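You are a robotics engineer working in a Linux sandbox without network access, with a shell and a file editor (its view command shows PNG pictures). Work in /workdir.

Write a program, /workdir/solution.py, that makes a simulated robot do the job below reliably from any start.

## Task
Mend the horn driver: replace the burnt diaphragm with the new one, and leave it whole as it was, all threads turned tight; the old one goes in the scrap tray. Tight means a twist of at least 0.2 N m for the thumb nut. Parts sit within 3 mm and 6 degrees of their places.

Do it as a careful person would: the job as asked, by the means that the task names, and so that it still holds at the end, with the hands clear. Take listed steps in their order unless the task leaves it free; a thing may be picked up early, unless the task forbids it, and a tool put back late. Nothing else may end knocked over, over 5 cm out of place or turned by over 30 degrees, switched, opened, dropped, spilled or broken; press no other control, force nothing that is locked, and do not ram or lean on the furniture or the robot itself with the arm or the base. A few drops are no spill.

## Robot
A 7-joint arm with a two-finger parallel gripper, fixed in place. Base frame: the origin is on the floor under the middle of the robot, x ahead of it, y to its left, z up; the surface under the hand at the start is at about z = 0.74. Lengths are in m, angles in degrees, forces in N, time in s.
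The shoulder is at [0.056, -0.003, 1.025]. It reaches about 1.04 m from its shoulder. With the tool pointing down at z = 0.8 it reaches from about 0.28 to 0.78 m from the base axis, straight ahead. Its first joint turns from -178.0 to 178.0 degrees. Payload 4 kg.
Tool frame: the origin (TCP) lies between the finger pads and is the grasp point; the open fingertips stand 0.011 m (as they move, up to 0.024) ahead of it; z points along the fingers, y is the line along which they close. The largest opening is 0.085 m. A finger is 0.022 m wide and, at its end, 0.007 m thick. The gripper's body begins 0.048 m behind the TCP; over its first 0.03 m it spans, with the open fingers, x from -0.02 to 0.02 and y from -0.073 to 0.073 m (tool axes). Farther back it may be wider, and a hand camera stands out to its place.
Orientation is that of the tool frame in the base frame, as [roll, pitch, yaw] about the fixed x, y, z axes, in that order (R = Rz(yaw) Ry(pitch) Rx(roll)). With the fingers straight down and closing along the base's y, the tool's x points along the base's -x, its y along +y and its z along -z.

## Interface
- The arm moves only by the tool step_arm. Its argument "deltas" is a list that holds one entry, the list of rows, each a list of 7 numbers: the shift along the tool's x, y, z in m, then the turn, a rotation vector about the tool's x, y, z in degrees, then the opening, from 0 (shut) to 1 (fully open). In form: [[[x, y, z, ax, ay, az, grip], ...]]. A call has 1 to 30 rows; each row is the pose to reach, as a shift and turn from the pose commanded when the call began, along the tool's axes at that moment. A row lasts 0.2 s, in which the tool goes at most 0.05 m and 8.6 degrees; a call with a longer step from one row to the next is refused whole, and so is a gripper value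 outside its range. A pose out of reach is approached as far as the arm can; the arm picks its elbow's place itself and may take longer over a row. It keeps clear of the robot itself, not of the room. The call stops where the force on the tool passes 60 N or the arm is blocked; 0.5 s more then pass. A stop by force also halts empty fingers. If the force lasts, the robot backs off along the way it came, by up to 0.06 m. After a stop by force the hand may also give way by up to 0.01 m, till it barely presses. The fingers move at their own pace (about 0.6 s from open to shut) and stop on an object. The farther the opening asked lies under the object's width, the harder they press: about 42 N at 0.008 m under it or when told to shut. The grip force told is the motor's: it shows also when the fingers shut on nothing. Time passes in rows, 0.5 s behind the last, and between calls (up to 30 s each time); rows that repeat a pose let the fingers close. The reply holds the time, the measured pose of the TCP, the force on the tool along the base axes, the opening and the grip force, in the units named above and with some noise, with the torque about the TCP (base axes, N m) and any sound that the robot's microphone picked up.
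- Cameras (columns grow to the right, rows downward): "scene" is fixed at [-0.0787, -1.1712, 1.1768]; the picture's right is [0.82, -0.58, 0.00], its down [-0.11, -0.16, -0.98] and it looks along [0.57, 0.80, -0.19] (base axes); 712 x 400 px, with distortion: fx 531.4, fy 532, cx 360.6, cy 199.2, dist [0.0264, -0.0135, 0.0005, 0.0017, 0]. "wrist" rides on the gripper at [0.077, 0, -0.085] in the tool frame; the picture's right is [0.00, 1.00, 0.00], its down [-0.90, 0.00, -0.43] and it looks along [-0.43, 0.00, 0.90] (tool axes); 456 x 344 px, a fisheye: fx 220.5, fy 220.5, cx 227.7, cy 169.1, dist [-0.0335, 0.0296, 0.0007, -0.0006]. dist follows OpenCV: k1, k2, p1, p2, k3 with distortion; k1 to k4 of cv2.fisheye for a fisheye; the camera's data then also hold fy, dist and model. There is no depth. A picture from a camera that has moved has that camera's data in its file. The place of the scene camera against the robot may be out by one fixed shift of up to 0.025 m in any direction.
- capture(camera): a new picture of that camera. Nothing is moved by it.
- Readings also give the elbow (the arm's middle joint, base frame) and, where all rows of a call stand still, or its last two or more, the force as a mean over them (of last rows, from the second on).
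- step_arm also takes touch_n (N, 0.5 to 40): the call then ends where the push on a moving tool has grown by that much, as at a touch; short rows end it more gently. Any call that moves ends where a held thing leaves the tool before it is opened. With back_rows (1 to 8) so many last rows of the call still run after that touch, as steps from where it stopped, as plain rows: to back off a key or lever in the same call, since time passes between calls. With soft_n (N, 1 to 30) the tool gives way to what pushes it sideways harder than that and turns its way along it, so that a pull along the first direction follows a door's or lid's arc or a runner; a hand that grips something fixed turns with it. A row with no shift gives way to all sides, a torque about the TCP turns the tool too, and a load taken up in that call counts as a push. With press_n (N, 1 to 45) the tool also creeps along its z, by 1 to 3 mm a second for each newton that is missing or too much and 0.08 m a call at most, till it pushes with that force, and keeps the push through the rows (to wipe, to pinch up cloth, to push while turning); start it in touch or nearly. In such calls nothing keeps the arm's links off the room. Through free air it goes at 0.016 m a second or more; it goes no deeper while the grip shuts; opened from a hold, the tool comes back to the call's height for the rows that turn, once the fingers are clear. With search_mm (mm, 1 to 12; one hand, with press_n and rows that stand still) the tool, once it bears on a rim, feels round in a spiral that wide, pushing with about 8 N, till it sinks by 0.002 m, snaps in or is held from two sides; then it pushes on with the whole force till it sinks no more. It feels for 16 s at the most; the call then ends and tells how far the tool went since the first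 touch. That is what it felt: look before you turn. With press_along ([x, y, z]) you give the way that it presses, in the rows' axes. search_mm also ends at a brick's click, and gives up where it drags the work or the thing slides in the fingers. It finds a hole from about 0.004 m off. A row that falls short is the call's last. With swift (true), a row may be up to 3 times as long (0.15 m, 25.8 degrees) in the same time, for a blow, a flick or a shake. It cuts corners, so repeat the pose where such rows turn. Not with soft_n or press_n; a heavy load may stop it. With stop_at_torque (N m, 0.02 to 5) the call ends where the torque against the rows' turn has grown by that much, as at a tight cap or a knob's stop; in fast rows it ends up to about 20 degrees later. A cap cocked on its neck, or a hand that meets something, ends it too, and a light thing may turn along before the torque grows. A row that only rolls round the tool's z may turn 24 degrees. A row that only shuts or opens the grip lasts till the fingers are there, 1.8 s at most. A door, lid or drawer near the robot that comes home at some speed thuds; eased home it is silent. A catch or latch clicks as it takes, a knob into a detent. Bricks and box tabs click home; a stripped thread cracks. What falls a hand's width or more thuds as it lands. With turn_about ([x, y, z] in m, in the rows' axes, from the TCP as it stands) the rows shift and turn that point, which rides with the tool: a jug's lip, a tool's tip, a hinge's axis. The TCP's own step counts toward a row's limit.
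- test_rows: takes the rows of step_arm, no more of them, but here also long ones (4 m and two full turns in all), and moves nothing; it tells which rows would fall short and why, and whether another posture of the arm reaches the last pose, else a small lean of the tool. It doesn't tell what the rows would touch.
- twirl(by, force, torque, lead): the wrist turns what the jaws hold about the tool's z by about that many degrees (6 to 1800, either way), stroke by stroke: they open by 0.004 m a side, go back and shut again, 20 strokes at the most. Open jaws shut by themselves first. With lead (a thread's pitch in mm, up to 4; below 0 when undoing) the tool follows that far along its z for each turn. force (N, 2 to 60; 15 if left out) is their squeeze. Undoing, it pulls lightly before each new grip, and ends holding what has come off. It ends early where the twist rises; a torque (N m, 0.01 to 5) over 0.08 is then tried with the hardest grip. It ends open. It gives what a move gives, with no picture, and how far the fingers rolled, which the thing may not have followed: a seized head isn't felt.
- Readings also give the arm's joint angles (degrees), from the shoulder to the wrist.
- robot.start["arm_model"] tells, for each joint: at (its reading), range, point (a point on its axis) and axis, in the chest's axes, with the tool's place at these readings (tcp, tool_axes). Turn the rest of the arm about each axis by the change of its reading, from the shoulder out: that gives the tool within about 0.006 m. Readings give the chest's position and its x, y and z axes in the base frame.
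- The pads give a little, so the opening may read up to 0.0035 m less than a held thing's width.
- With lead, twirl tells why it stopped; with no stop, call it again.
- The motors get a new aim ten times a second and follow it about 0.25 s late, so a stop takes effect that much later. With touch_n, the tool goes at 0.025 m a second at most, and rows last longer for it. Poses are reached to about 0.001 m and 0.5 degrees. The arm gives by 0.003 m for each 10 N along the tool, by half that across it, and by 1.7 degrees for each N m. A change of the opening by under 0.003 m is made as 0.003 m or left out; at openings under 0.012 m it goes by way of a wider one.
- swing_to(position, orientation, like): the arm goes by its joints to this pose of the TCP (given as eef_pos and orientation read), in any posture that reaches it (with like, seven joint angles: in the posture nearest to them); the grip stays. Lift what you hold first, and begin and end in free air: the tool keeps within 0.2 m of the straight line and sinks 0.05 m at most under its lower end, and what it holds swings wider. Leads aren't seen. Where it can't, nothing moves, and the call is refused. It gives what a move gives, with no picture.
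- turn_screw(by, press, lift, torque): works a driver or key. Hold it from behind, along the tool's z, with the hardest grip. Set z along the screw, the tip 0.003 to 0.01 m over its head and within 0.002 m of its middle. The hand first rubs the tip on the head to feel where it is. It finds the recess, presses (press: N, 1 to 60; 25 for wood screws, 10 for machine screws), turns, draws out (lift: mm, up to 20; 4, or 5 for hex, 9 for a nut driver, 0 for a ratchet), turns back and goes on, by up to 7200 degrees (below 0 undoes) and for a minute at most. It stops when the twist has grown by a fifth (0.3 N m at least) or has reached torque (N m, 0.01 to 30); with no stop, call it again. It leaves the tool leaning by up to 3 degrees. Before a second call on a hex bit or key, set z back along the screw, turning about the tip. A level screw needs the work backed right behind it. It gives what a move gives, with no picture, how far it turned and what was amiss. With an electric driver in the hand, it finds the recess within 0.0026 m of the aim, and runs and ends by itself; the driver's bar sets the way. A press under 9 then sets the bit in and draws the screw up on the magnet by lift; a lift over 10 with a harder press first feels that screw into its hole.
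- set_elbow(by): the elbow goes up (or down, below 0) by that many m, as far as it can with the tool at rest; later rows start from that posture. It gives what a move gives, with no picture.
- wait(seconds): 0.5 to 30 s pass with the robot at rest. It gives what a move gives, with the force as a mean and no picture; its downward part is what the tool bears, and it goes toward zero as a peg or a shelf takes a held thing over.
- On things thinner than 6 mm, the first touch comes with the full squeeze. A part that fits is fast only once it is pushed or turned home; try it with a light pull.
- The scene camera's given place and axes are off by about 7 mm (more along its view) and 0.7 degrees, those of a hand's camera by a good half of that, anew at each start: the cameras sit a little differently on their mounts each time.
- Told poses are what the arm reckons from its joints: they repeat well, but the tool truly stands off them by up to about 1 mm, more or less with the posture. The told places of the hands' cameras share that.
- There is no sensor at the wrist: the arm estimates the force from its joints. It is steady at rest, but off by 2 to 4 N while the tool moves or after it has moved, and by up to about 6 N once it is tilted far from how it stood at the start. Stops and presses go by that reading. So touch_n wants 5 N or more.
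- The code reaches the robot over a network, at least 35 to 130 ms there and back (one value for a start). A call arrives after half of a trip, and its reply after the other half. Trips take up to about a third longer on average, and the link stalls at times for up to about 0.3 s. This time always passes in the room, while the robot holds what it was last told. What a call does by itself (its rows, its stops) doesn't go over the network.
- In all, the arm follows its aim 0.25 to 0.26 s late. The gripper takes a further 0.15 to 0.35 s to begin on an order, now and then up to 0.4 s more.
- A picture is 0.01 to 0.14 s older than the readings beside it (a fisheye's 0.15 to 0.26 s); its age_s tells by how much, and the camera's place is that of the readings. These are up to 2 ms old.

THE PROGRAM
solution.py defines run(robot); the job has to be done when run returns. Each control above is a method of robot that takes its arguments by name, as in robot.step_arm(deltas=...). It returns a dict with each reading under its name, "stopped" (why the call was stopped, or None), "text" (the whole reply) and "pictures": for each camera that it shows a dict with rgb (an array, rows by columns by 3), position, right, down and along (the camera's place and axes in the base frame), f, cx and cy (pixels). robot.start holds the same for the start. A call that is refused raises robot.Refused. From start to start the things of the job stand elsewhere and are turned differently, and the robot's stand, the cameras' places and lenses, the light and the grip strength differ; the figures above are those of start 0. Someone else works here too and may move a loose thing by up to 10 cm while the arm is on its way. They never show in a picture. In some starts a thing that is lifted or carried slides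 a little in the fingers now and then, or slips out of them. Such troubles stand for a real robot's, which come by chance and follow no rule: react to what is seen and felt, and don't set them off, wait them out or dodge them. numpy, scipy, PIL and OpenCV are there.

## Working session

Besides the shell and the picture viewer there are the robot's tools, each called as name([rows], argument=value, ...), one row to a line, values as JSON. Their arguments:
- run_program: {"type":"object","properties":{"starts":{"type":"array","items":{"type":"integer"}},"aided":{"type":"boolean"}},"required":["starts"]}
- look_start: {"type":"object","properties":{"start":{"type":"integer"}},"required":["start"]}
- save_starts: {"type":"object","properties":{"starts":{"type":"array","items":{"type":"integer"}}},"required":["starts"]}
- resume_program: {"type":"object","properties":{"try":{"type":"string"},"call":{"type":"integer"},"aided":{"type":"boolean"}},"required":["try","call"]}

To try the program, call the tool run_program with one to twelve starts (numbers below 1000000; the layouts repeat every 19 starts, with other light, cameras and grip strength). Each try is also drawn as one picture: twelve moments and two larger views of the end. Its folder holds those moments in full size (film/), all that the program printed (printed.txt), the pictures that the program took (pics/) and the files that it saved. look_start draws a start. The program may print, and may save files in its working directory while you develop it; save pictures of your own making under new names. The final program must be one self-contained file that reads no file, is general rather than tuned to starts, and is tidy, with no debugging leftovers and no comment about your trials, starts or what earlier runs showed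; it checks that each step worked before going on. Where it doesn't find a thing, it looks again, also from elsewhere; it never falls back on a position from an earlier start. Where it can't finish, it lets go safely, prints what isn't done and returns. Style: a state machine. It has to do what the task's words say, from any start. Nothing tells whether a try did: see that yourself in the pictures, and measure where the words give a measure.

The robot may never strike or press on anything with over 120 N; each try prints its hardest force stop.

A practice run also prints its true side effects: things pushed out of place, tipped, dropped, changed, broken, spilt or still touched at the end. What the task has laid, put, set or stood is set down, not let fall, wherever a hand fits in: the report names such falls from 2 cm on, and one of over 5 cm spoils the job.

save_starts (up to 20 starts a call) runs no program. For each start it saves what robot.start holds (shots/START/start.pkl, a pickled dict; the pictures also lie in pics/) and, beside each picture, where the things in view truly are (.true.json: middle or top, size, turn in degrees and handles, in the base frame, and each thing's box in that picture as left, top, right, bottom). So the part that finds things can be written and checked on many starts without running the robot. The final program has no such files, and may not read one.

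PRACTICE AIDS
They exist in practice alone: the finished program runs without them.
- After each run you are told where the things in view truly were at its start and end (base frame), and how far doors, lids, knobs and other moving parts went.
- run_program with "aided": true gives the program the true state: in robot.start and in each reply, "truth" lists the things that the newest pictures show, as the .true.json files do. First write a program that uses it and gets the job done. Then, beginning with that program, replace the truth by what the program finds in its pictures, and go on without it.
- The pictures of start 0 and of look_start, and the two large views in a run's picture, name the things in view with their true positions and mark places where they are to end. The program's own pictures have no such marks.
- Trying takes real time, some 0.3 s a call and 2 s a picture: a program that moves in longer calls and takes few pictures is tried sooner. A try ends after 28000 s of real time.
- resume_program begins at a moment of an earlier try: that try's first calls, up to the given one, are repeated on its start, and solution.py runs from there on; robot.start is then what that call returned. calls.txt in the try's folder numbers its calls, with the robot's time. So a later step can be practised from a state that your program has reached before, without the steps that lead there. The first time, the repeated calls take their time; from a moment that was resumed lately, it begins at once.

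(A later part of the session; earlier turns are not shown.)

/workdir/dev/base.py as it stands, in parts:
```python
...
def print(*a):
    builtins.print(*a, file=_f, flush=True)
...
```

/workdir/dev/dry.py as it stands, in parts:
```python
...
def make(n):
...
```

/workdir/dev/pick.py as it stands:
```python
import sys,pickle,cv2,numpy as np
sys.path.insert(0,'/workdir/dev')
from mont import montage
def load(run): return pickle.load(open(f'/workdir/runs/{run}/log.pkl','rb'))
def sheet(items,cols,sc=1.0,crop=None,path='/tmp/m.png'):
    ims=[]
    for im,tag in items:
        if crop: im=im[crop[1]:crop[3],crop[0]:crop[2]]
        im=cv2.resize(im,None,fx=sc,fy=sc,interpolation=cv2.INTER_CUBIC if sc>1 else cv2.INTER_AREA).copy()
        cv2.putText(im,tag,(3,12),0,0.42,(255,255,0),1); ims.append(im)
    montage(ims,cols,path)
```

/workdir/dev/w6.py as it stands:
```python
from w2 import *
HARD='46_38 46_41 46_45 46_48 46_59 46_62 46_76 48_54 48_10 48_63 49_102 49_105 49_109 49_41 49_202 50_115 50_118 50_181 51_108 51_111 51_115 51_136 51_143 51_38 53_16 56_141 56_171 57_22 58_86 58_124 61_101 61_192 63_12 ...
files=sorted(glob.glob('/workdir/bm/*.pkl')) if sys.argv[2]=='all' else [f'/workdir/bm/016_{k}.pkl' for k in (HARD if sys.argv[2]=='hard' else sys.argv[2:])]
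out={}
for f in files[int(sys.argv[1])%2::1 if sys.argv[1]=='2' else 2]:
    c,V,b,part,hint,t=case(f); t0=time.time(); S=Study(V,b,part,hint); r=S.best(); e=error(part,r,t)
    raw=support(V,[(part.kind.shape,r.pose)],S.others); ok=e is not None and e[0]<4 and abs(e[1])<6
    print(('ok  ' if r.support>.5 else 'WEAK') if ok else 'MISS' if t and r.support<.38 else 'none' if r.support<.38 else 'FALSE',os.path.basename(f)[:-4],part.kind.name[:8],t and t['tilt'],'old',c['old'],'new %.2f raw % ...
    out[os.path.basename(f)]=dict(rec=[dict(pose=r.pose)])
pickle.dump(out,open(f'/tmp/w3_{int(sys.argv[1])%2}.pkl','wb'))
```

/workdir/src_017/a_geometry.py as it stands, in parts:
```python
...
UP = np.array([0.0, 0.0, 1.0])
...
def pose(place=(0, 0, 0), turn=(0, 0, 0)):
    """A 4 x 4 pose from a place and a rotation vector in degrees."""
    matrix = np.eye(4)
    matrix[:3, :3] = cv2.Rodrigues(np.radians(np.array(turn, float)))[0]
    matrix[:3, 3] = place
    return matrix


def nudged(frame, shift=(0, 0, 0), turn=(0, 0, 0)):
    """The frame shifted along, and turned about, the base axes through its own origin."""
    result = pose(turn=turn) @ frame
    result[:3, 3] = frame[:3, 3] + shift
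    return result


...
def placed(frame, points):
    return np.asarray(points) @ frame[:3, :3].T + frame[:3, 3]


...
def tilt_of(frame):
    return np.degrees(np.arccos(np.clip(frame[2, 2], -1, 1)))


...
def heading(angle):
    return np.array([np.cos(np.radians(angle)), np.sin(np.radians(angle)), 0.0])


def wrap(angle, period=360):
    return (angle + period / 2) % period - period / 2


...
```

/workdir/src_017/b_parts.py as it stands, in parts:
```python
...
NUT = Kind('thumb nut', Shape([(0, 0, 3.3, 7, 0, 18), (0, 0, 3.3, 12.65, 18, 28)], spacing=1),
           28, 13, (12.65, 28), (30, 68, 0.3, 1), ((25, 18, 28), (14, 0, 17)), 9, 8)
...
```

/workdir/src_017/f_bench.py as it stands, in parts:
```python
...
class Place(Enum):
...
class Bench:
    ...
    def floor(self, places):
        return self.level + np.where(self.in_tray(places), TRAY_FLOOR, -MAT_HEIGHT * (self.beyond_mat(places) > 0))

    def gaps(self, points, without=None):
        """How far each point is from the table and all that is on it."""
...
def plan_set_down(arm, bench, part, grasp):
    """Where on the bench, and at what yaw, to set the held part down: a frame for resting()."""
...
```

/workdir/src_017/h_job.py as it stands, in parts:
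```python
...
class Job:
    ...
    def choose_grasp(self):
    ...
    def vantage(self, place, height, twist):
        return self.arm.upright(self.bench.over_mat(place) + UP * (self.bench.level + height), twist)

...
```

View /workdir/runs/018_start106/film.png

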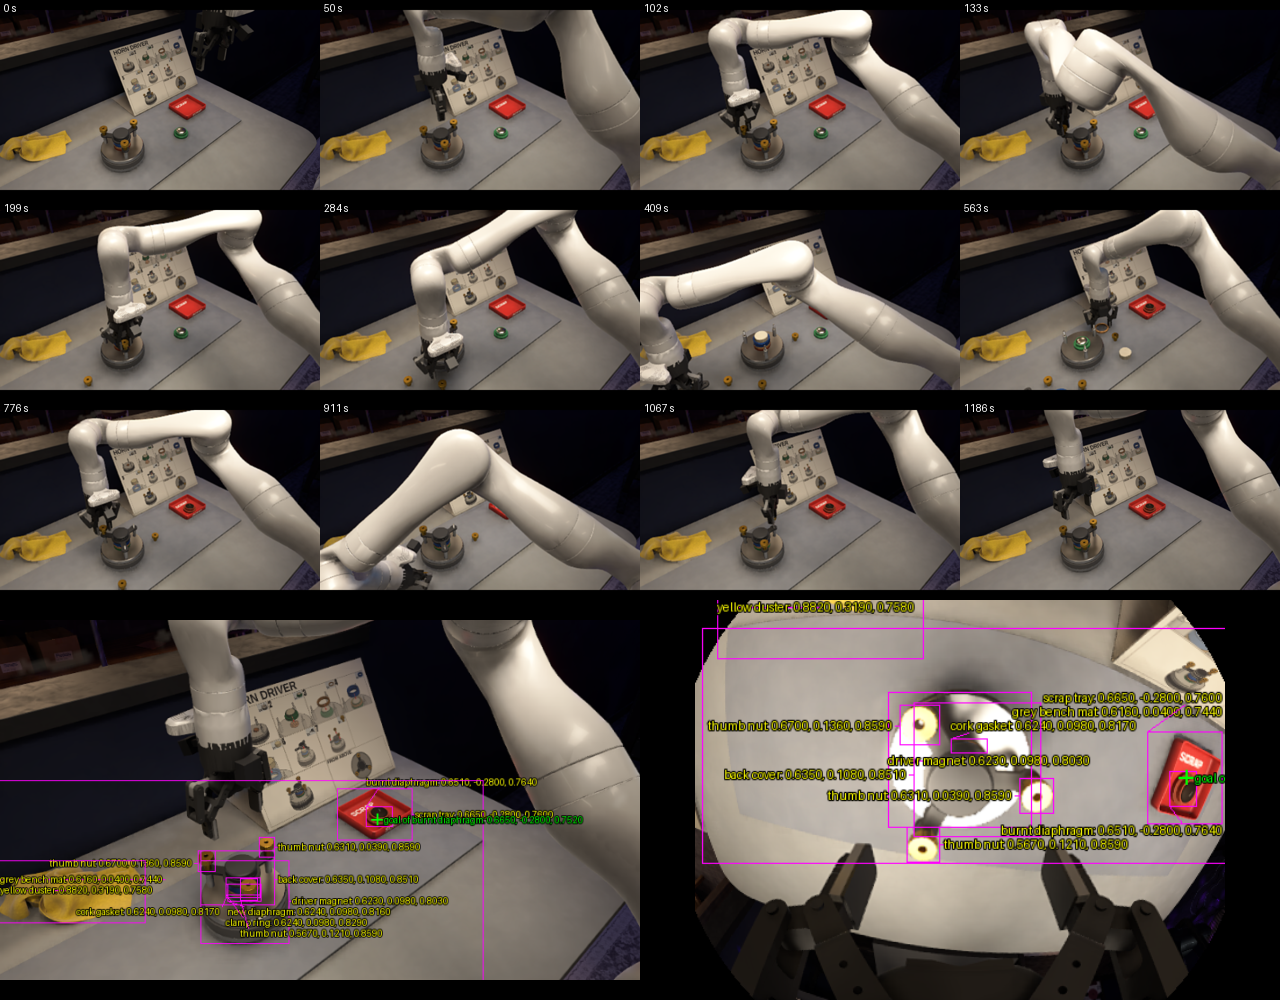

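```bash
cd /workdir && cat dev/harness.py dev/x_drop.py && cat dev/w1.py dev/w2.py dev/w7.py && cat dev/dry.py dev/dry2.py
```

```text
# ================= development harness (not part of the final program)
import pickle, time, traceback, random
_f = open('out.txt', 'w'); _T0 = time.time(); PICS = []; NOW = dict(truth=[], t=0, calls=0, tag='', reply=None)
np.set_printoptions(precision=1, suppress=True, linewidth=200)
def log(*a): print(*a, file=_f, flush=True)
def mm(x): return (np.array(x) * 1e3).round(1)
class Proxy:
    def __init__(s, robot): s.robot = robot; s.start = robot.start; s.Refused = robot.Refused
    def __getattr__(s, name):
        def call(**k):
            NOW['calls'] += 1
            try: r = getattr(s.robot, name)(**k)
            except s.Refused as e: log('    REFUSED', name, str(e)[:300]); raise
            if name == 'capture':
                NOW['truth'] = r.get('truth', [])
                if SAVE: PICS.append(dict(tag=NOW['tag'], cam=k['camera'], pic=r['pictures'][k['camera']], truth=NOW['truth'], opening=JOB.arm.opening, corr=JOB.arm.correction, mount=JOB.arm.mount, t=NOW['t'], driver=None if JOB.bench is None else JOB.bench.driver))
            elif 'time_s' in r:
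                NOW['t'] = r['time_s']; NOW['reply'] = r
                extra = {q: r[q] for q in r if q not in ('stopped', 'text', 'time_s', 'eef_pos', 'orientation', 'wrist_force', 'torque', 'opening', 'gripper_force', 'joint angles', 'elbow', "joints allow a turn about the tool's z of", 'chest position', 'chest axes', 'truth', 'pictures', 'arm_model', 'mean force', 'stops so far') and not q.startswith('stopped in row')}
                if extra or (r['stopped'] and 'as much as was asked' not in r['stopped']): log('    >>', NOW['calls'], name, str(extra)[:400], r['stopped'], r['joint angles'])
            return r
        return call
def true_err(kind, frame):
    ts = [t for t in NOW['truth'] if t['name'] == kind.name and 'centre' in t]
    if not ts: return 'no truth'
    mid = placed(frame, kind.middle); t = min(ts, key=lambda t: np.linalg.norm(t['centre'] - mid)); c = np.array(t['centre'])
    if kind is COVER: c = c - 0.0153 * heading(t['yaw'] + 90)
    return f"err {mm(mid - c)} tilt {tilt_of(frame):.1f}/{t['tilt']}" + (f" yaw {wrap(bearing(frame[:, 0]) - t['yaw'] - 90, 120):.1f}" if kind is COVER else '')
def watch(name, tell):
    f = globals()[name]
    def g(*a, **k):
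        t0 = time.process_time(); r = f(*a, **k); dt = time.process_time() - t0
        log('   ', f'p{len(PICS) - 1}', name, tell(r, *a), f'cpu {dt:.0f}' if dt > 3 else ''); return r
    globals()[name] = g
def drv(fit):
    m = [t for t in NOW['truth'] if t['name'] == 'driver magnet' and 'centre' in t]
    return f'{fit.support:.2f} ' + (f"err {mm(fit.pose[:3, 3] - [*m[0]['centre'][:2], .804])} yaw {wrap(bearing(fit.pose[:, 0]) - m[0]['yaw'] - 90, 120):.1f}" if m else '')
watch('fit_lying', lambda r, v, b, p: f'{r.support:.2f} {true_err(p.kind, r.pose)}')
watch('fit_on_stud', lambda r, v, b, p: f'{r.support:.2f} {true_err(p.kind, r.pose)} rise {mm(r.pose[2, 3] - b.driver[2, 3] - .041)}')
watch('fit_held', lambda r, v, b, p, g, o: f'{r.support:.2f} {true_err(p.kind, r.pose)} hold {mm((inverse(v.tool) @ r.pose)[:3, 3])} open {mm(o)}')
_best = Study.best
def best(s):
    t0 = time.process_time(); r = _best(s); log('   ', f'p{len(PICS) - 1} study {r.support:.2f} {true_err(s.kind, r.pose)} hint {mm(s.hint[:2])} cpu {time.process_time() - t0:.0f}'); return r
Study.best = best
_set_grip = Arm.set_grip
def set_grip(s, opening):
    _set_grip(s, opening)
    if NOW.get('state') == 'take' and opening < JOB.grasp.width: log('    shut to', mm(s.opening), 'force', NOW['reply']['gripper_force'])
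Arm.set_grip = set_grip
watch('fit_driver', lambda r, *a: drv(r))
watch('calibrate_camera', lambda r, *a: f'{drv(r[0])} corr {mm(r[1][:3, 3])} {turn_of(r[1])}')
watch('chart_bench', lambda b, *a: b and f"{drv(Fit(1, b.driver))} mat {mm(b.mat[:2, 3])} {bearing(b.mat[:, 0]):.0f} tray {mm(b.tray[:2, 3])} true {[(t.get('centre'), t['yaw']) for t in NOW['truth'] if t['name'] in ('grey bench mat', 'scrap tray') and 'centre' in t]}")
def wrap_state(name):
    f = getattr(Job, name)
    def g(s):
        NOW['tag'] = name + (' ' + s.part.kind.name if s.part else ''); NOW['state'] = name
        if name != 'choose': log(f"{NOW['tag'].upper()} ({s.part.place.name if s.part else ''}) call {NOW['calls']} t {NOW['t']:.0f} real {time.time() - _T0:.0f}")
        if time.time() - _T0 > CAP: raise RuntimeError('out of time')
        hook(s, name)
        try: return f(s)
        except (Setback, s.robot.Refused) as e: log('  SETBACK', e, '| at', mm(s.arm.tool[:3, 3]), s.arm.values(s.arm.tool)[3:], NOW['reply']['joint angles'], s.arm.stopped[:90]); raise
    setattr(Job, name, g)
for _s in State:
    if _s is not State.DONE: wrap_state(_s.name.lower())
_touch = Job.touch_down
def touch_down(s, target, *a):
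    r = _touch(s, target, *a); log('    touch', mm(r), 'lateral', mm(s.arm.tool[:2, 3] - target[:2, 3]), 'at', mm(target[:3, 3]), 'tw %.0f' % s.arm.twist(target), s.arm.values(target)[4:], NOW['reply']['joint angles']); return r
Job.touch_down = touch_down
_choose = Job.choose_grasp
def choose_grasp(s):
    t0 = time.process_time(); g, tool = _choose(s); log('    grasp w', mm(g.width), 'open', mm(g.opening), 'rest', g.rest, 'at', mm(tool[:3, 3]), 'tw %.0f' % s.arm.twist(tool), s.arm.values(tool)[4:], 'cpu %.0f' % (time.process_time() - t0)); return g, tool
Job.choose_grasp = choose_grasp
def hook(job, name): pass
SAVE = True; CAP = 4500
def run(robot):
    global JOB, RNG
    RNG = random.Random(int(robot.start['pictures']['wrist']['rgb'].sum()))
    JOB = Job(Proxy(robot))
    try: JOB.run()
    except Exception: log(traceback.format_exc())
    finally:
        log('END', NOW['calls'], NOW['t'], round(time.time() - _T0), 'left', len(JOB.bench.steps()) if JOB.bench else None, JOB.trouble)
        pickle.dump(PICS, open('log.pkl', 'wb'))
_travel = Job.travel
DROPS = dict(n=0, last=None)
def travel(s, goal, opening=None):
    arm = s.arm
    key = (id(s.part), s.goal)
    if s.holding and key != DROPS['last'] and NOW['state'] in ('set_down', 'fit', 'scrap') and apart(goal[:3, 3], arm.aim[:3, 3]) > 0.03:
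        DROPS['last'] = key
        if RNG.random() < (0.6 if s.part.kind is NUT else 0.45):
            ways = route(arm, s.bench, goal, placed(s.grasp.hold, s.part.kind.skin))
            cum = np.cumsum([0] + [np.linalg.norm(a[:3, 3] - b[:3, 3]) for a, b in zip([arm.aim] + ways, ways)])[1:]
            k = int(np.searchsorted(cum, cum[-1] * RNG.uniform(0.25, 0.9))); k = min(max(k, 2), len(ways) - 1)
            grip = arm.grip
            arm.move(*ways[:k - 1])
            arm.grip = s.grasp.width + 0.006
            arm.move(*ways[k - 1:k + 1]); arm.send([[0] * 6] * 3); arm.set_grip(grip)
            DROPS['n'] += 1
            log('  INJECTED DROP', s.part.kind.name, mm(arm.tool[:3, 3]), 'from driver', mm(apart(arm.tool[:3, 3], s.bench.driver[:3, 3])), 'gripping', arm.gripping)
            s.check_hold()
    return _travel(s, goal, opening)
Job.travel = travel
# builds the benchmark of studies: /workdir/bm/*.pkl
from v1 import *
import re,glob
os.makedirs('/workdir/bm',exist_ok=True)
def centre_pose(kind,t):
    c=np.array(t['centre'])
    if kind is COVER: c=c-0.0153*heading(t['yaw']+90)
    return pose(c-kind.middle,UP*(t['yaw']+90))
if __name__=='__main__':
  for f in sorted(glob.glob('/workdir/runs/016_*/out.txt')+glob.glob('/workdir/runs/015_*/out.txt')):
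    run=f.split('/')[-2]; L=load(run); b=chart_bench([mk(e) for e in L[:2]]); n=0
    for l in open(f):
        m=re.match(r'\s+p(\d+) study ([\d.]+) .*hint \[([^\]]+)\]',l)
        if not m: continue
        i=int(m[1]); hint=np.array([*map(float,m[3].split()),0])/1e3; name=L[i]['tag'][7:]
        seen={}
        for e in L[max(i-60,0):i+1]:
            for nm in {t['name'] for t in e['truth'] if 'centre' in t}: 
                if nm!='thumb nut': seen[nm]=things(e,nm)
        nuts=[]
        for e in L[i-3:i+1]:
            for t in things(e,'thumb nut'):
                if all(np.linalg.norm(np.subtract(t['centre'],u['centre']))>.005 for u in nuts): nuts.append(t)
        seen['thumb nut']=nuts
        now=[t for e in L[i-2:i+1] for t in things(e,name)]
        pickle.dump(dict(run=run,i=i,name=name,hint=hint,old=float(m[2]),views=L[i-2:i+1],bench=(L[i]['driver'],b.mat,b.tray,b.room,b.grey),seen=seen,now=now),open(f'/workdir/bm/{run[:3]}_{run[9:]}_{i}.pkl','wb')); n+=1
    print(run,n,end='; ',flush=True)
from w1 import *
KINDS={k.name:k for k in (BURNT,NEW,GASKET,RING,FELT,COVER,NUT)}
def case(path):
    c=pickle.load(open(path,'rb')); d,mat,tray,room,grey=c['bench']; mat=mat@pose(turn=UP*180*(mat[0,1]<0)); b=Bench(d,mat.copy(),tray.copy(),room,grey); b.move_driver(d)
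    kind=KINDS[c['name']]; hint=c['hint']
    near=sorted([t for t in c['now'] if apart(t['centre'],hint)<0.075],key=lambda t:(t['tilt']<3 and kind is NUT and t['centre'][2]>.85 and apart(t['centre'],hint)>.02,apart(t['centre'],hint)))
    t=near[0] if near else None
    for p in b.parts: p.place=Place.LOST
    for k,p in b.stack.items():
        ts=c['seen'].get(k.name)
        if k is not kind and ts and ts[0]['tilt'] in (0,180): p.pose=centre_pose(k,ts[0]); p.pose[2,3]+=d[2,3]-.804; p.place=Place.BENCH
    nuts=[u for u in c['seen']['thumb nut'] if u['tilt']<3 and not(kind is NUT and t and apart(u['centre'],t['centre'])<.006)]
    part=b.nuts[2] if kind is NUT else b.stack[kind]
    for p,u in zip([n for n in b.nuts if n is not part],nuts): p.pose=centre_pose(NUT,u); p.pose[2,3]+=d[2,3]-.804; p.place=Place.BENCH
    return c,[mk(e) for e in c['views']],b,part,hint,t
def error(part,fit,t):
    if t is None: return None
    c=np.array(t['centre']); tt=t['tilt']; ft=tilt_of(fit.pose)
    if part.kind is COVER:
        s=placed(fit.pose,part.kind.skin); e=max(np.linalg.norm(placed(fit.pose,part.kind.middle)-c)-.0155,0)
    else: e=np.linalg.norm(placed(fit.pose,part.kind.middle)-c)
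    if part.kind.reversible: tt,ft=min(tt,180-tt),min(ft,180-ft)
    return e*1e3,ft-tt
if __name__=='__main__':
    import collections
    rows=collections.defaultdict(list)
    for f in sorted(glob.glob('/workdir/bm/*.pkl')):
        c=pickle.load(open(f,'rb')); near=[t for t in c['now'] if apart(t['centre'],c['hint'])<0.06]
        key=(c['name'],c['run'][9:],tuple(np.round(near[0]['centre'],2)) if near else None,near[0]['tilt'] if near else tuple((c['hint'][:2]/.05).round()))
        rows[key].append(f)
    keep=[f for k,v in rows.items() for f in v[:2 if k[2] else 1]]
    for k,v in rows.items():
        for f in v:
            if f not in keep: os.remove(f)
    cnt=collections.Counter((k[0],k[2] is not None) for k in rows); print(len(keep),cnt)
    for k in sorted(rows,key=str):
        if k[2] and k[3] not in (0,): print(k[0][:8],k[1],[float(x) for x in k[2]],k[3],os.path.basename(rows[k][0]))
from w2 import *
from dry import Fake
for k in sys.argv[1:]:
    c,V,b,part,hint,t=case(f'/workdir/bm/016_{k}.pkl'); cache=f'/tmp/fit_{k}.pkl'
    if not os.path.exists(cache): pickle.dump(Study(V,b,part,hint).best().pose,open(cache,'wb'))
    part.pose=pickle.load(open(cache,'rb')); part.place=b.place_of(part)
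    r=Fake(int(k.split('_')[0])); j=Job(r); j.bench=b; j.part=part; j.goal=Place.BENCH; j.arm.aim=j.vantage(hint,.11,0); t0=time.time()
    try:
        g,tool=j.choose_grasp(); s=f'w {g.width*1e3:.0f} open {g.opening*1e3:.0f} rest {g.rest} cost {g.cost:.0f} lean {j.arm.values(tool)[4:].round()} tw {j.arm.twist(tool):.0f} hold {(placed(g.hold,part.kind.middle)*1e3).round()} pitch {pitch_of(g.hold):.0f}'
        part.place=Place.HAND; f=plan_set_down(j.arm,b,part,g); T=f@resting(part.kind,g.hold,g.rest); s+=f' -> {f[:2,3]} lean {180-tilt_of(T):.0f}'
    except Setback as e: s=str(e)
    print(k,part.kind.name,'tilt %.0f'%tilt_of(part.pose),s,'%.0fs'%(time.time()-t0),flush=True)
from lab import *
import lab, types
CAL=pickle.load(open('/tmp/cal2.pkl','rb'))
class Refused(Exception): pass
class Fake:
    Refused=Refused
    def __init__(s,n):
        s.start=pickle.load(open(f'/workdir/shots/{n%19}/start.pkl','rb')); s.T=tool_pose((.5,0,1.0),0); s.g=.085; s.rows=0; s.job=None; s.calls=0; s.least=1
    def reply(s,stopped=None):
        j=s.job; w=j.grasp.width if j and j.grasp and s.g<j.grasp.width-.005 and s.g>0 else None
        return dict(eef_pos=s.T[:3,3].tolist(),orientation=Rotation.from_matrix(s.T[:3,:3]).as_euler('xyz',degrees=True).tolist(),opening=w or s.g,gripper_force=30 if w else 0,stopped=stopped)
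    def step_arm(s,deltas,**k):
        prev=np.zeros(6); assert 1<=len(deltas[0])<=30,len(deltas[0]); s.calls+=1
        for r in deltas[0]:
            d=np.array(r[:6])-prev; prev=np.array(r[:6]); roll=abs(d[3])+abs(d[4])<1e-6
            assert np.linalg.norm(d[:3])<=.05 and np.linalg.norm(d[3:])<=(24 if roll else 8.6),d
            T=s.T@pose(r[:3],r[3:6]); s.rows+=1
            if s.job.arm.stretch(T)>s.job.arm.span+.0015: print('   OUT OF REACH',s.job.arm.stretch(T))
            c=s.job.bench.hand_clearance(T,(round(r[6]*.085,3),),s.job.part) if s.rows%2 else 1
            if c<-.0012: print('   CLEAR %.4f'%c,s.job.state,s.job.part.kind.name)
        s.T=T; s.g=r[6]*.085; return s.reply()
    def twirl(s,**k): s.g=.038; s.job.part.pose=s.job.bench.driver@s.job.part.seat; return s.reply('torque asked')
def make(n):
    C,D,mat,tray,room,grey=CAL[n]; r=Fake(n); j=Job(r); r.job=j; j.arm.read(r.reply()); b=j.bench=Bench(D,mat@pose(turn=UP*180*(mat[0,1]<0)),tray.copy(),room,grey)
    nd=things(load(f'013_start{n}')[0],'new diaphragm')[0]; p=b.stack[NEW]; p.pose=pose([*nd['centre'][:2],.748]); p.place=Place.BENCH
    cover,felt,ring,gasket,burnt,new=b.stack.values()
    j.arm.look=lambda:types.SimpleNamespace(tool=j.arm.tool)
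    def touch(t,beyond=0): j.arm.move(t); return 0
    j.touch_down=touch
    lab.fit_lying=lambda v,b,p:Fit(1,p.pose); lab.fit_on_stud=lab.fit_lying; lab.fit_driver=lambda v,b,**k:Fit(1,b.driver)
    lab.fit_held=lambda v,b,p,g,o:Fit(1,v.tool@g.hold); lab.spot_tray=lambda v,f,g:b.tray
    def search():
        p=j.part; t=tilt_of(p.pose)
        if p.kind is NUT and 60<t<110: p.pose=nudged(p.pose,turn=unit(np.cross(UP,p.pose[:3,2]))*(71-t)); p.pose[2,3]+=b.floor(p.middle)-placed(p.pose,NUT.skin)[:,2].min()
        elif t<65: p.pose=pose([*p.middle[:2],b.floor(p.middle)])
        p.place=b.place_of(p); j.rise(); return State.CHOOSE
    j.search=search
    return r,j
def go(r,j,verbose=True,until=None):
    j.state=State.CHOOSE
    while j.state is not State.DONE and not (until and until()):
        t0=time.time(); st=j.state
        try: j.state=getattr(j,st.name.lower())()
        except Setback as e: print('   SETBACK',st,e); j.state=j.recover(st,e)
        if verbose and st in(State.SET_DOWN,State.SCRAP,State.TAKE) or time.time()-t0>4: print('  ',st.name,j.part.kind.name,j.part.place.name,j.part.middle,'tilt %.0f'%tilt_of(j.part.pose),'tw %.0f lean'%j.arm.twist(j.target),j.arm.values(j.target)[4:].round(),'w',j.grasp.width,j.grasp.opening,'rest',j.grasp.rest,'%.1fs'%(time.time()-t0))
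if __name__=='__main__':
    for n in eval(sys.argv[1]):
        r,j=make(n); t0=time.time(); spots=[]
        ol=j.lay
        def lay(f): spots.append((j.part.kind.name[:4],*(f[:2,3]*1000).round().astype(int).tolist(),*([round(tilt_of(f))] if tilt_of(f)>.1 else []))); ol(f)
        j.lay=lay; go(r,j,False); print(n,j.bench.driver[:2,3],'rows',r.rows,'calls',r.calls,'cpu %.0f'%(time.time()-t0),spots)
from dry import *
t0=time.time(); G=other_grasps(NUT); print(len(G),'%.1f'%(time.time()-t0),{r:sum(g.rest==r for g in G) for r in (0,85,-85,None)})
for n,xy,tilt,dirn in eval(sys.argv[1]):
    r,j=make(n); b=j.bench; p=b.nuts[0]
    if xy[0]<.2: xy=b.driver[:2,3]+xy
    T=pose([*xy,0],tilt*heading(dirn))@pose(-NUT.middle); T[2,3]+=b.floor(np.array([*xy,.75]))-placed(T,NUT.skin)[:,2].min(); p.pose=T; p.place=b.place_of(p)
    print(n,xy,tilt,dirn,p.place); go(r,j,True,lambda:p.place is Place.BENCH)
```

```bash
cd /workdir && for s in 22 31 34 65; do echo "=== $s"; grep -n "" runs/017_start$s/out.txt | tail -45 | cut -c1-210; done
```

```text
=== 22
283:    p140 fit_driver 0.64 err [ 0.8  1.3 -0.3] yaw 0.0 
284:    p140 fit_on_stud 0.63 err [1.1 0.6 0.4] tilt 0.0/0 rise 0.7 
285:LOCATE THUMB NUT (BENCH) call 502 t 1289 real 3236
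286:    grasp w 25.0 open 39.0 rest 0 at [620.   -4.1 780.5] tw -54 [-0. -0.] cpu 0
287:    p141 fit_lying 0.74 err [-0.1  0.5 -0.3] tilt 0.0/0 
288:TAKE THUMB NUT (BENCH) call 504 t 1292 real 3242
289:    p142 fit_lying 0.55 err [-0.3  1.6 -0.3] tilt 0.0/0 
290:    shut to 25.2 force 35.2
291:    p143 fit_held 0.54 err [ 0.5  0.9 -0.4] tilt 0.1/0 hold [-0.5 -0.1 33.2] open 25.2 
292:FIT THUMB NUT (HAND) call 510 t 1299 real 3254
293:  INJECTED DROP thumb nut [704.   84.2 906.7] from driver 50.0 gripping False
294:  SETBACK the thumb nut has slipped out | at [704.   84.2 906.7] [-65.4   0.1   0.2] [-4.7, 58.7, -38.2, 45.0, 31.9, 83.9, -86.7] 
295:SEARCH THUMB NUT (LOST) call 514 t 1306 real 3262
296:    p147 study 0.64 err [-0.2  0.7 -1.2] tilt 70.2/72 hint [672.  72.] cpu 10
297:LOCATE THUMB NUT (ASTRAY) call 524 t 1324 real 3300
298:  SETBACK there is no room to take the thumb nut | at [671.9  72.3 917.3] [84.   0.2 -0.2] [-15.4, 61.3, -65.5, 55.9, 53.0, 87.9, 50.5] 
299:SEARCH THUMB NUT (LOST) call 524 t 1324 real 3333
300:    p151 study 0.37 err [-9.6 -2.3  4.4] tilt 144.0/72 hint [664.  82.] cpu 9
301:    p154 study 0.06 err [ 122.2 -148.   -61.3] tilt 0.0/72 hint [820. -46.] cpu 8
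302:    p158 study 0.25 err [ 144.2   92.6 -103.8] tilt 113.9/0 hint [780. 246.] cpu 8
303:    p161 study 0.27 err [ 196.3  181.7 -105.3] tilt 0.0/0 hint [822. 318.] cpu 8
304:    p165 study 0.34 err [ 150.7   63.4 -106.2] tilt 93.2/0 hint [828. 200.] cpu 9
305:    p168 study 0.24 err [-1.9 12.2 24. ] tilt 140.6/0 hint [666. 196.] cpu 12
306:    p172 study 0.33 err [-0.4  1.4  5.7] tilt 180.0/0 hint [642. 152.] cpu 8
307:    p175 study 0.28 err [ -20.9 -347.8  -49.3] tilt 0.0/72 hint [ 652. -270.] cpu 11
308:    p179 study 0.64 err [ 0.4  0.6 -0.8] tilt 72.7/72 hint [660.  50.] cpu 10
309:LOCATE THUMB NUT (ASTRAY) call 593 t 1557 real 3634
310:  SETBACK there is no room to take the thumb nut | at [659.7  50.6 917.8] [-94.2  -0.2   0. ] [-1.0, 46.6, -12.8, 60.8, 9.8, 73.7, -104.9] 
311:SEARCH THUMB NUT (LOST) call 593 t 1557 real 3662
312:    p183 study 0.38 err [-4.2 -6.9 -6.5] tilt 78.7/72 hint [666.  80.] cpu 13
313:    p186 study 0.10 err [ 153.3 -134.2  -61.3] tilt 0.0/72 hint [818. -46.] cpu 8
314:    p190 study 0.27 err [121.7 103.5 -96.1] tilt 63.0/0 hint [780. 246.] cpu 11
315:    p193 study 0.30 err [ 198.4  183.5 -105.3] tilt 0.0/0 hint [822. 318.] cpu 6
316:    p197 study 0.30 err [ 223.8   55.7 -105.3] tilt 0.0/0 hint [830. 200.] cpu 8
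317:    p200 study 0.33 err [ 0.   0.6 17. ] tilt 176.8/0 hint [666. 196.] cpu 10
318:    p204 study 0.32 err [-3.2  2.2  5.7] tilt 0.0/0 hint [642. 152.] cpu 9
319:    p207 study 0.31 err [ -18.5 -348.4  -34.8] tilt 60.8/72 hint [ 652. -272.] cpu 8
320:    p211 study 0.16 err [35.8 39.5 40.4] tilt 47.4/72 hint [740. 156.] cpu 8
321:    p214 study 0.27 err [ 185.5 -240.7  -62. ] tilt 40.6/72 hint [ 842. -122.] cpu 8
322:    p218 study 0.40 err [ 231.3   78.1 -103.1] tilt 27.7/0 hint [838. 234.] cpu 9
323:    p221 study 0.25 err [ 187.7  179.5 -105.3] tilt 0.0/0 hint [790. 314.] cpu 6
324:  SETBACK the thumb nut is not to be found | at [746.5 314.  857.4] [-50.3   2.9  -6.5] [24.2, 73.1, -2.8, 13.9, 2.7, 85.8, -75.2] 
325:GIVE_UP THUMB NUT (LOST) call 682 t 1854 real 4087
326:WITHDRAW THUMB NUT (LOST) call 682 t 1854 real 4087
327:END 683 1862.8 4095 left 1 the thumb nut is not to be found
=== 31
1:SURVEY () call 0 t 0 real 0
2:    p1 chart_bench 1.00 err [2. 3. 0.] yaw 1.0 mat [618. -55.] -90 tray [ 670. -377.] true [([0.615, -0.06, 0.744], -90.0)] cpu 7
3:CALIBRATE () call 4 t 9 real 26
4:    p6 calibrate_camera 0.69 err [-0.3  0.1  0. ] yaw -0.0 corr [ 3.  -1.5  2.2] [-0.2  0.1  0. ] 
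5:    touch -0.1 lateral [-0.4  0. ] at [629.7  27.1 886.5] tw -120 [0. 0.] [14.4, 43.8, 22.4, 73.7, -16.8, 65.5, -108.2]
6:    p6 calibrate_camera 0.69 err [-0.3  0.1 -0.1] yaw -0.1 corr [ 3.1 -1.5  2.3] [-0.2  0.1  0.1] 
7:SEARCH NEW DIAPHRAGM (LOST) call 18 t 43 real 88
8:    p10 study 0.64 err [0.2 0.4 0.4] tilt 0.0/0 hint [ 498. -246.] cpu 11
9:UNSCREW THUMB NUT (SEAT) call 28 t 63 real 141
10:    p11 fit_driver 0.69 err [-0.2 -0.1 -0.1] yaw -0.2 
11:    p11 fit_on_stud 0.70 err [0.5 0.3 0.1] tilt 0.0/0 rise 0.3 
12:    p12 fit_held 0.51 err [ 0.4  0.  -0.5] tilt 0.1/0 hold [-0.8 -0.1 33.7] open 24.8 
13:SET_DOWN THUMB NUT (HAND) call 48 t 162 real 437
14:    >> 50 step_arm {'heard': 'thud'} None [-13.8, 58.7, -67.1, 68.1, 52.5, 83.1, 123.0]
15:  INJECTED DROP thumb nut [621.1 132.8 907.3] from driver 106.3 gripping False
16:  SETBACK the thumb nut has slipped out | at [621.1 132.8 907.3] [168.3   0.2  -0.2] [-13.8, 58.7, -67.0, 68.1, 52.5, 83.1, 122.7] 
17:SEARCH THUMB NUT (LOST) call 52 t 168 real 446
18:    p16 study 0.63 err [-0.3  0.8 -0.3] tilt 72.7/72 hint [612. 120.] cpu 8
19:LOCATE THUMB NUT (ASTRAY) call 63 t 189 real 493
20:  SETBACK there is no room to take the thumb nut | at [612.1 119.8 917.6] [-67.6   0.1  -0.2] [2.8, 41.9, -17.8, 71.1, 12.6, 68.7, -88.5] 
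21:SEARCH THUMB NUT (LOST) call 63 t 189 real 518
22:    p20 study 0.65 err [-0.2  0.7 -0.6] tilt 71.0/72 hint [610. 122.] cpu 9
23:LOCATE THUMB NUT (ASTRAY) call 73 t 236 real 589
24:  SETBACK there is no room to take the thumb nut | at [610.2 122.2 918.1] [76.8  0.1  0.1] [-11.6, 50.3, -51.9, 70.4, 38.4, 76.4, 38.7] 
25:SEARCH THUMB NUT (LOST) call 73 t 236 real 621
26:    p24 study 0.66 err [-0.2  0.8 -0.6] tilt 71.3/72 hint [610. 120.] cpu 10
27:LOCATE THUMB NUT (ASTRAY) call 83 t 283 real 696
28:  SETBACK there is no room to take the thumb nut | at [610.2 119.7 918.3] [100.2  -0.2  -0. ] [-13.5, 52.5, -57.6, 70.5, 43.2, 78.8, 59.3] 
29:GIVE_UP THUMB NUT (LOST) call 83 t 283 real 719
30:WITHDRAW THUMB NUT (LOST) call 83 t 283 real 719
31:END 84 314.8 748 left 16 there is no room to take the thumb nut
=== 34
57:    shut to 13.6 force 36.9
58:    p37 fit_held 0.71 err [-1.1 -0.8  2.8] tilt 179.7/180 hold [-2.7  0.2 10.6] open 13.6 
59:SET_DOWN THUMB NUT (HAND) call 160 t 503 real 1314
60:  SETBACK there is no free place for the thumb nut | at [709.9 -17.7 792.9] [-126.1   33.8  -24.5] [-39.0, 63.5, -38.0, 80.8, -13.6, 31.5, -92.0] 
61:SET_DOWN THUMB NUT (HAND) call 160 t 503 real 1400
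62:  SETBACK there is no free place for the thumb nut | at [709.9 -17.7 792.9] [-126.1   33.8  -24.5] [-39.0, 63.5, -38.0, 80.8, -13.6, 31.5, -92.0] 
63:SET_DOWN THUMB NUT (HAND) call 160 t 503 real 1517
64:  SETBACK there is no free place for the thumb nut | at [709.9 -17.7 792.9] [-126.1   33.8  -24.5] [-39.0, 63.5, -38.0, 80.8, -13.6, 31.5, -92.0] 
65:SET_DOWN THUMB NUT (HAND) call 160 t 503 real 1628
66:  SETBACK there is no free place for the thumb nut | at [709.9 -17.7 792.9] [-126.1   33.8  -24.5] [-39.0, 63.5, -38.0, 80.8, -13.6, 31.5, -92.0] 
67:SET_DOWN THUMB NUT (HAND) call 160 t 503 real 1769
68:  SETBACK there is no free place for the thumb nut | at [709.9 -17.7 792.9] [-126.1   33.8  -24.5] [-39.0, 63.5, -38.0, 80.8, -13.6, 31.5, -92.0] 
69:SET_DOWN THUMB NUT (HAND) call 160 t 503 real 1849
70:  SETBACK there is no free place for the thumb nut | at [709.9 -17.7 792.9] [-126.1   33.8  -24.5] [-39.0, 63.5, -38.0, 80.8, -13.6, 31.5, -92.0] 
71:SET_DOWN THUMB NUT (HAND) call 160 t 503 real 1955
72:  SETBACK there is no free place for the thumb nut | at [709.9 -17.7 792.9] [-126.1   33.8  -24.5] [-39.0, 63.5, -38.0, 80.8, -13.6, 31.5, -92.0] 
73:SET_DOWN THUMB NUT (HAND) call 160 t 503 real 2058
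74:  SETBACK there is no free place for the thumb nut | at [709.9 -17.7 792.9] [-126.1   33.8  -24.5] [-39.0, 63.5, -38.0, 80.8, -13.6, 31.5, -92.0] 
75:SET_DOWN THUMB NUT (HAND) call 160 t 503 real 2201
76:  SETBACK there is no free place for the thumb nut | at [709.9 -17.7 792.9] [-126.1   33.8  -24.5] [-39.0, 63.5, -38.0, 80.8, -13.6, 31.5, -92.0] 
77:SET_DOWN THUMB NUT (HAND) call 160 t 503 real 2335
78:  SETBACK there is no free place for the thumb nut | at [709.9 -17.7 792.9] [-126.1   33.8  -24.5] [-39.0, 63.5, -38.0, 80.8, -13.6, 31.5, -92.0] 
79:SET_DOWN THUMB NUT (HAND) call 160 t 503 real 2447
80:  SETBACK there is no free place for the thumb nut | at [709.9 -17.7 792.9] [-126.1   33.8  -24.5] [-39.0, 63.5, -38.0, 80.8, -13.6, 31.5, -92.0] 
81:SET_DOWN THUMB NUT (HAND) call 160 t 503 real 2504
82:  SETBACK there is no free place for the thumb nut | at [709.9 -17.7 792.9] [-126.1   33.8  -24.5] [-39.0, 63.5, -38.0, 80.8, -13.6, 31.5, -92.0] 
83:SET_DOWN THUMB NUT (HAND) call 160 t 503 real 2566
84:  SETBACK there is no free place for the thumb nut | at [709.9 -17.7 792.9] [-126.1   33.8  -24.5] [-39.0, 63.5, -38.0, 80.8, -13.6, 31.5, -92.0] 
85:SET_DOWN THUMB NUT (HAND) call 160 t 503 real 2631
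86:  SETBACK there is no free place for the thumb nut | at [709.9 -17.7 792.9] [-126.1   33.8  -24.5] [-39.0, 63.5, -38.0, 80.8, -13.6, 31.5, -92.0] 
87:SET_DOWN THUMB NUT (HAND) call 160 t 503 real 2686
88:  SETBACK there is no free place for the thumb nut | at [709.9 -17.7 792.9] [-126.1   33.8  -24.5] [-39.0, 63.5, -38.0, 80.8, -13.6, 31.5, -92.0] 
89:SET_DOWN THUMB NUT (HAND) call 160 t 503 real 2733
90:  SETBACK there is no free place for the thumb nut | at [709.9 -17.7 792.9] [-126.1   33.8  -24.5] [-39.0, 63.5, -38.0, 80.8, -13.6, 31.5, -92.0] 
91:SET_DOWN THUMB NUT (HAND) call 160 t 503 real 2780
92:  SETBACK there is no free place for the thumb nut | at [709.9 -17.7 792.9] [-126.1   33.8  -24.5] [-39.0, 63.5, -38.0, 80.8, -13.6, 31.5, -92.0] 
93:SET_DOWN THUMB NUT (HAND) call 160 t 503 real 2869
94:  SETBACK there is no free place for the thumb nut | at [709.9 -17.7 792.9] [-126.1   33.8  -24.5] [-39.0, 63.5, -38.0, 80.8, -13.6, 31.5, -92.0] 
95:SET_DOWN THUMB NUT (HAND) call 160 t 503 real 2904
96:  SETBACK there is no free place for the thumb nut | at [709.9 -17.7 792.9] [-126.1   33.8  -24.5] [-39.0, 63.5, -38.0, 80.8, -13.6, 31.5, -92.0] 
97:GIVE_UP THUMB NUT (HAND) call 160 t 503 real 2944
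98:SET_DOWN THUMB NUT (HAND) call 160 t 503 real 2944
99:  SETBACK there is no free place for the thumb nut | at [709.9 -17.7 792.9] [-126.1   33.8  -24.5] [-39.0, 63.5, -38.0, 80.8, -13.6, 31.5, -92.0] 
100:WITHDRAW THUMB NUT (HAND) call 162 t 536 real 3032
101:END 163 538.5 3033 left 14 there is no free place for the thumb nut
=== 65
142:    p82 fit_held 0.62 err [ 0.1 -0.  -0.6] tilt 179.5/180 hold [-0.2  0.2  3.1] open 57.6 
143:SET_DOWN BURNT DIAPHRAGM (HAND) call 299 t 750 real 1830
144:    p83 fit_held 0.61 err [-1.1 -0.1 -0.5] tilt 179.5/180 hold [-0.2  0.3  3.1] open 57.6 
145:    touch 5.5 lateral [-0.2 -0.1] at [584.3 -40.1 769.9] tw -95 [-0.3  0. ] [5.6, 47.7, 16.7, 89.5, -16.9, 45.4, -81.1]
146:SEARCH BURNT DIAPHRAGM (LOST) call 306 t 762 real 1858
147:    p87 study 0.62 err [-0.6 -1.  -0.1] tilt 179.2/180 hint [580. -40.] cpu 10
148:LOCATE BURNT DIAPHRAGM (ASTRAY) call 316 t 780 real 1926
149:    grasp w 57.5 open 71.5 rest 179.27377309320195 at [584.6 -41.1 775.3] tw 120 [0.5 0.6] cpu 2
150:    p88 fit_lying 0.74 err [-0.4 -1.3 -0.1] tilt 179.2/180 
151:TAKE BURNT DIAPHRAGM (ASTRAY) call 318 t 795 real 1946
152:    p89 fit_lying 0.62 err [-0.2 -1.3 -0.1] tilt 179.2/180 
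153:    shut to 57.6 force 41.4
154:    p90 fit_held 0.58 err [-0.3 -0.5 -0.7] tilt 179.3/179 hold [0.1 0.1 2.7] open 57.6 
155:SET_DOWN BURNT DIAPHRAGM (HAND) call 324 t 802 real 1965
156:    p91 fit_held 0.59 err [-0.9 -1.3 -0.5] tilt 179.3/179 hold [0.1 0.1 2.7] open 57.6 
157:    touch 5.6 lateral [-0.  -0.4] at [583.9 -40.3 769.6] tw 100 [0.6 0.1] [-20.3, 50.7, -26.8, 88.2, 27.3, 47.9, 79.4]
158:SEARCH BURNT DIAPHRAGM (LOST) call 331 t 813 real 1988
159:    p95 study 0.60 err [-1.4 -0.8 -0.5] tilt 179.7/180 hint [580. -40.] cpu 13
160:LOCATE BURNT DIAPHRAGM (ASTRAY) call 341 t 833 real 2083
161:    grasp w 57.5 open 71.5 rest 179.7879772680592 at [583.7 -39.8 774.9] tw 75 [0.3 0.2] cpu 3
162:    p96 fit_lying 0.76 err [-2.2 -0.9 -0.5] tilt 179.7/180 
163:TAKE BURNT DIAPHRAGM (ASTRAY) call 343 t 851 real 2112
164:    p97 fit_lying 0.58 err [-1.7 -1.8 -0.5] tilt 179.7/180 
165:    shut to 57.6 force 33.6
166:    p98 fit_held 0.51 err [-1.2 -1.8 -1.7] tilt 179.6/178 hold [-0.7  0.4  3.1] open 57.6 
167:SET_DOWN BURNT DIAPHRAGM (HAND) call 349 t 858 real 2126
168:    p99 fit_held 0.49 err [-0.5 -0.9 -2. ] tilt 179.8/179 hold [-0.7  0.5  3.1] open 57.6 
169:    touch 5.1 lateral [ 0.4 -0.4] at [583.5 -39.3 769.8] tw 95 [0.1 0. ] [-22.6, 51.9, -31.7, 88.4, 33.0, 49.2, 69.4]
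170:SEARCH BURNT DIAPHRAGM (LOST) call 356 t 870 real 2153
171:    p103 study 0.56 err [-0.4 -0.5  0.8] tilt 178.8/180 hint [580. -38.] cpu 11
172:LOCATE BURNT DIAPHRAGM (ASTRAY) call 366 t 889 real 2217
173:    grasp w 57.5 open 71.5 rest -179.32430609733262 at [583.3 -39.7 776.2] tw -75 [ 0.9 -0.9] cpu 3
174:    p104 fit_lying 0.69 err [-0.3 -0.3  0.8] tilt 178.8/180 
175:TAKE BURNT DIAPHRAGM (ASTRAY) call 368 t 906 real 2243
176:    p105 fit_lying 0.61 err [-1.  -0.5  0.8] tilt 178.8/180 
177:    shut to 56.4 force 41.3
178:    p106 fit_held 0.63 err [-1.2  0.3  0.6] tilt 178.6/179 hold [-0.3  0.1  2.2] open 56.4 
179:SET_DOWN BURNT DIAPHRAGM (HAND) call 374 t 913 real 2259
180:    p107 fit_held 0.64 err [-1.6 -0.   0.1] tilt 179.2/180 hold [-0.2  0.3  2.2] open 56.4 
181:    touch 6.6 lateral [ 0.5 -0. ] at [584.3 -40.5 769. ] tw -95 [ 0.9 -0.1] [2.4, 47.2, 12.4, 89.6, -14.3, 44.6, -82.8]
182:SEARCH BURNT DIAPHRAGM (LOST) call 381 t 925 real 2282
183:    p111 study 0.61 err [-1.2 -0.4 -0.2] tilt 179.4/180 hint [582. -40.] cpu 11
184:GIVE_UP BURNT DIAPHRAGM (ASTRAY) call 391 t 943 real 2332
185:WITHDRAW BURNT DIAPHRAGM (ASTRAY) call 391 t 943 real 2332
186:END 392 955.9 2343 left 9 the burnt diaphragm has slipped out
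```

```bash
cd /workdir && cat dev/lab.py | head -30; ls /tmp/cal2.pkl; cat dev/bm.sh; sed -n 45,58p runs/017_start34/out.txt | cut -c1-200
```

```text
import sys,pickle,time,os; sys.path.insert(0,'/workdir/dev')
from pick import *
for _f in sorted(os.listdir('/workdir/src')):
    if _f[0] in 'abcdefgh' and _f.endswith('.py'): exec(compile(open('/workdir/src/'+_f).read(),_f,'exec'))
np.set_printoptions(precision=2,suppress=True,linewidth=170)
MOUNT=None
def mount_of(L):
    ms=[]
    for e in L:
        if e['cam']=='wrist':
            T=np.eye(4);T[:3,:3]=e['R'];T[:3,3]=e['p']; ms.append(inverse(T)@camera_pose(e['pic']))
    M=pose(np.median([m[:3,3] for m in ms],0)); M[:3,:3]=Rotation.from_matrix([m[:3,:3] for m in ms]).mean().as_matrix(); return M
def mkview(e,M,corr=np.eye(4)):
    v=View(e['pic'],M,corr,e['opening']); v.e=e; return v
def overlay(v,bodies,others=(),sc=4,half=50,c=None):
    _,_,px,n=visible_edges(v,bodies,others)
    if c is None: c=(px.min(0)+px.max(0))/2 if len(px) else np.array([228,172])
    o=np.clip(np.round(c).astype(int)-half,0,np.array([456,344])-2*half)
    im=cv2.resize(v.rgb[o[1]:o[1]+2*half,o[0]:o[0]+2*half],None,fx=sc,fy=sc,interpolation=cv2.INTER_CUBIC).copy()
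    for u in (px-o+.5)*sc-.5: 
        x,y=np.round(u).astype(int)
        if 0<=x<im.shape[1]-1 and 0<=y<im.shape[0]-1: im[y:y+2,x:x+2]=(255,0,255)
    return im
def things(e,name): return [t for t in e['truth'] if t['name']==name and 'centre' in t]
def true_driver(e):
    m=things(e,'driver magnet')[0]; return pose([*m['centre'][:2],0.804],UP*(m['yaw']+90))
/tmp/cal2.pkl
cd /workdir; export OMP_NUM_THREADS=1 OPENBLAS_NUM_THREADS=1
python dev/w6.py 0 "$@" > /tmp/w6_0.txt 2>&1 & python dev/w6.py 1 "$@" > /tmp/w6_1.txt 2>&1; wait; cat /tmp/w6_?.txt | sort
  INJECTED DROP thumb nut [634.   31.1 909.4] from driver 89.0 gripping False
  SETBACK the thumb nut has slipped out | at [634.   31.1 909.4] [158.9  -0.1  -0.4] [-23.9, 57.8, -65.9, 68.6, 51.4, 82.4, 123.8] 
SEARCH THUMB NUT (LOST) call 139 t 457 real 1227
    p33 study 0.71 err [-0.3  0.6  0.2] tilt 180.0/180 hint [718.  -6.] cpu 10
LOCATE THUMB NUT (ASTRAY) call 150 t 477 real 1273
    grasp w 14.0 open 28.0 rest 85 at [708.5 -20.  785. ] tw -124 [ 34.  -24.7] cpu 2
    p34 fit_lying 0.61 err [1.6 3.6 0.2] tilt 180.0/180 
LOCATE THUMB NUT (ASTRAY) call 152 t 493 real 1290
    grasp w 14.0 open 28.0 rest 85 at [710.4 -17.  785. ] tw -124 [ 34.  -24.7] cpu 2
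    p35 fit_lying 0.63 err [1.7 2.9 0.2] tilt 180.0/180 
TAKE THUMB NUT (ASTRAY) call 154 t 496 real 1300
    p36 fit_lying 0.56 err [2.  4.1 0.2] tilt 180.0/180 
    shut to 13.6 force 36.9
    p37 fit_held 0.71 err [-1.1 -0.8  2.8] tilt 179.7/180 hold [-2.7  0.2 10.6] open 13.6 
```

```bash
cd /workdir && cat > dev/mc.py <<'E'
# Monte Carlo: is there a grasp for a nut dropped near the driver?
from dry import *
def sample_pose(rng,b,p,where):
    while True:
        tilt=rng.choice([72,72,72,72,72,72,0,180]); a=rng.uniform(0,360)
        if where=='mat': r=rng.uniform(.083,.112); z=None
        elif where=='top': r=rng.uniform(.04,.066); z=b.driver[2,3]
        xy=b.driver[:3,3]+r*heading(a); d=rng.uniform(0,360)
        T=pose([*xy[:2],0],tilt*heading(d))@pose(-NUT.middle); T[2,3]+=(z or b.floor(xy))-placed(T,NUT.skin)[:,2].min()
        if b.gaps(placed(nudged(T,UP*.001),NUT.skin),p).min()>0: return T,(round(r*1e3),round(a),int(tilt),round(wrap(d-a,180)))
if __name__=='__main__':
    where,N=sys.argv[1],int(sys.argv[2]); rng=np.random.default_rng(1); ok=0; kinds={}
    for i in range(N):
        n=[19,25,33,35,23,29][i%6]; r,j=make(n); b=j.bench; p=b.nuts[0]; p.pose,info=sample_pose(rng,b,p,where); p.place=Place.ASTRAY; j.part=p; j.goal=Place.BENCH; t0=time.time()
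        j.arm.aim=j.vantage(p.middle*(1,1,0),.17,0)
        try:
            g,tool=j.choose_grasp(); p.place=Place.HAND; s=f'w {g.width*1e3:.0f} rest {g.rest:.0f} lean {180-tilt_of(tool):.0f}'; plan_set_down(j.arm,b,p,g); ok+=1; k=(round(g.width*1e3),round(g.rest)); kinds[k]=kinds.get(k,0)+1
            if len(sys.argv)>3: print(i,n,info,s,'%.0fs'%(time.time()-t0),flush=True)
        except Setback as e: print(i,n,info,e,'%.0fs'%(time.time()-t0),flush=True)
    print(where,ok,'of',N,kinds)
E
export OMP_NUM_THREADS=1; (timeout 560 python dev/mc.py mat 48 > /tmp/mc_mat.txt 2>&1 &); timeout 560 python dev/mc.py top 48 > /tmp/mc_top.txt 2>&1; sleep 5; cat /tmp/mc_mat.txt /tmp/mc_top.txt
```

```text
0 19 (95, 112, 72, 6) there is no room to take the thumb nut 25s
3 35 (99, 261, 72, 19) there is no room to take the thumb nut 22s
4 23 (98, 349, 72, 53) there is no room to take the thumb nut 31s
22 23 (89, 196, 72, -17) there is no room to take the thumb nut 41s
26 33 (96, 131, 72, 1) there is no room to take the thumb nut 27s
27 35 (91, 73, 72, 40) there is no room to take the thumb nut 19s
38 33 (97, 6, 72, -16) there is no room to take the thumb nut 19s
0 19 (49, 194, 72, -90) there is no room to take the thumb nut 28s
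1 25 (47, 73, 72, 17) there is no room to take the thumb nut 25s
9 35 (45, 289, 0, -79) there is no room to take the thumb nut 66s
16 23 (45, 196, 72, -17) there is no room to take the thumb nut 44s
19 25 (52, 131, 72, 1) there is no room to take the thumb nut 35s
26 33 (53, 6, 72, -16) there is no room to take the thumb nut 30s
29 29 (54, 347, 72, -68) there is no room to take the thumb nut 25s
```

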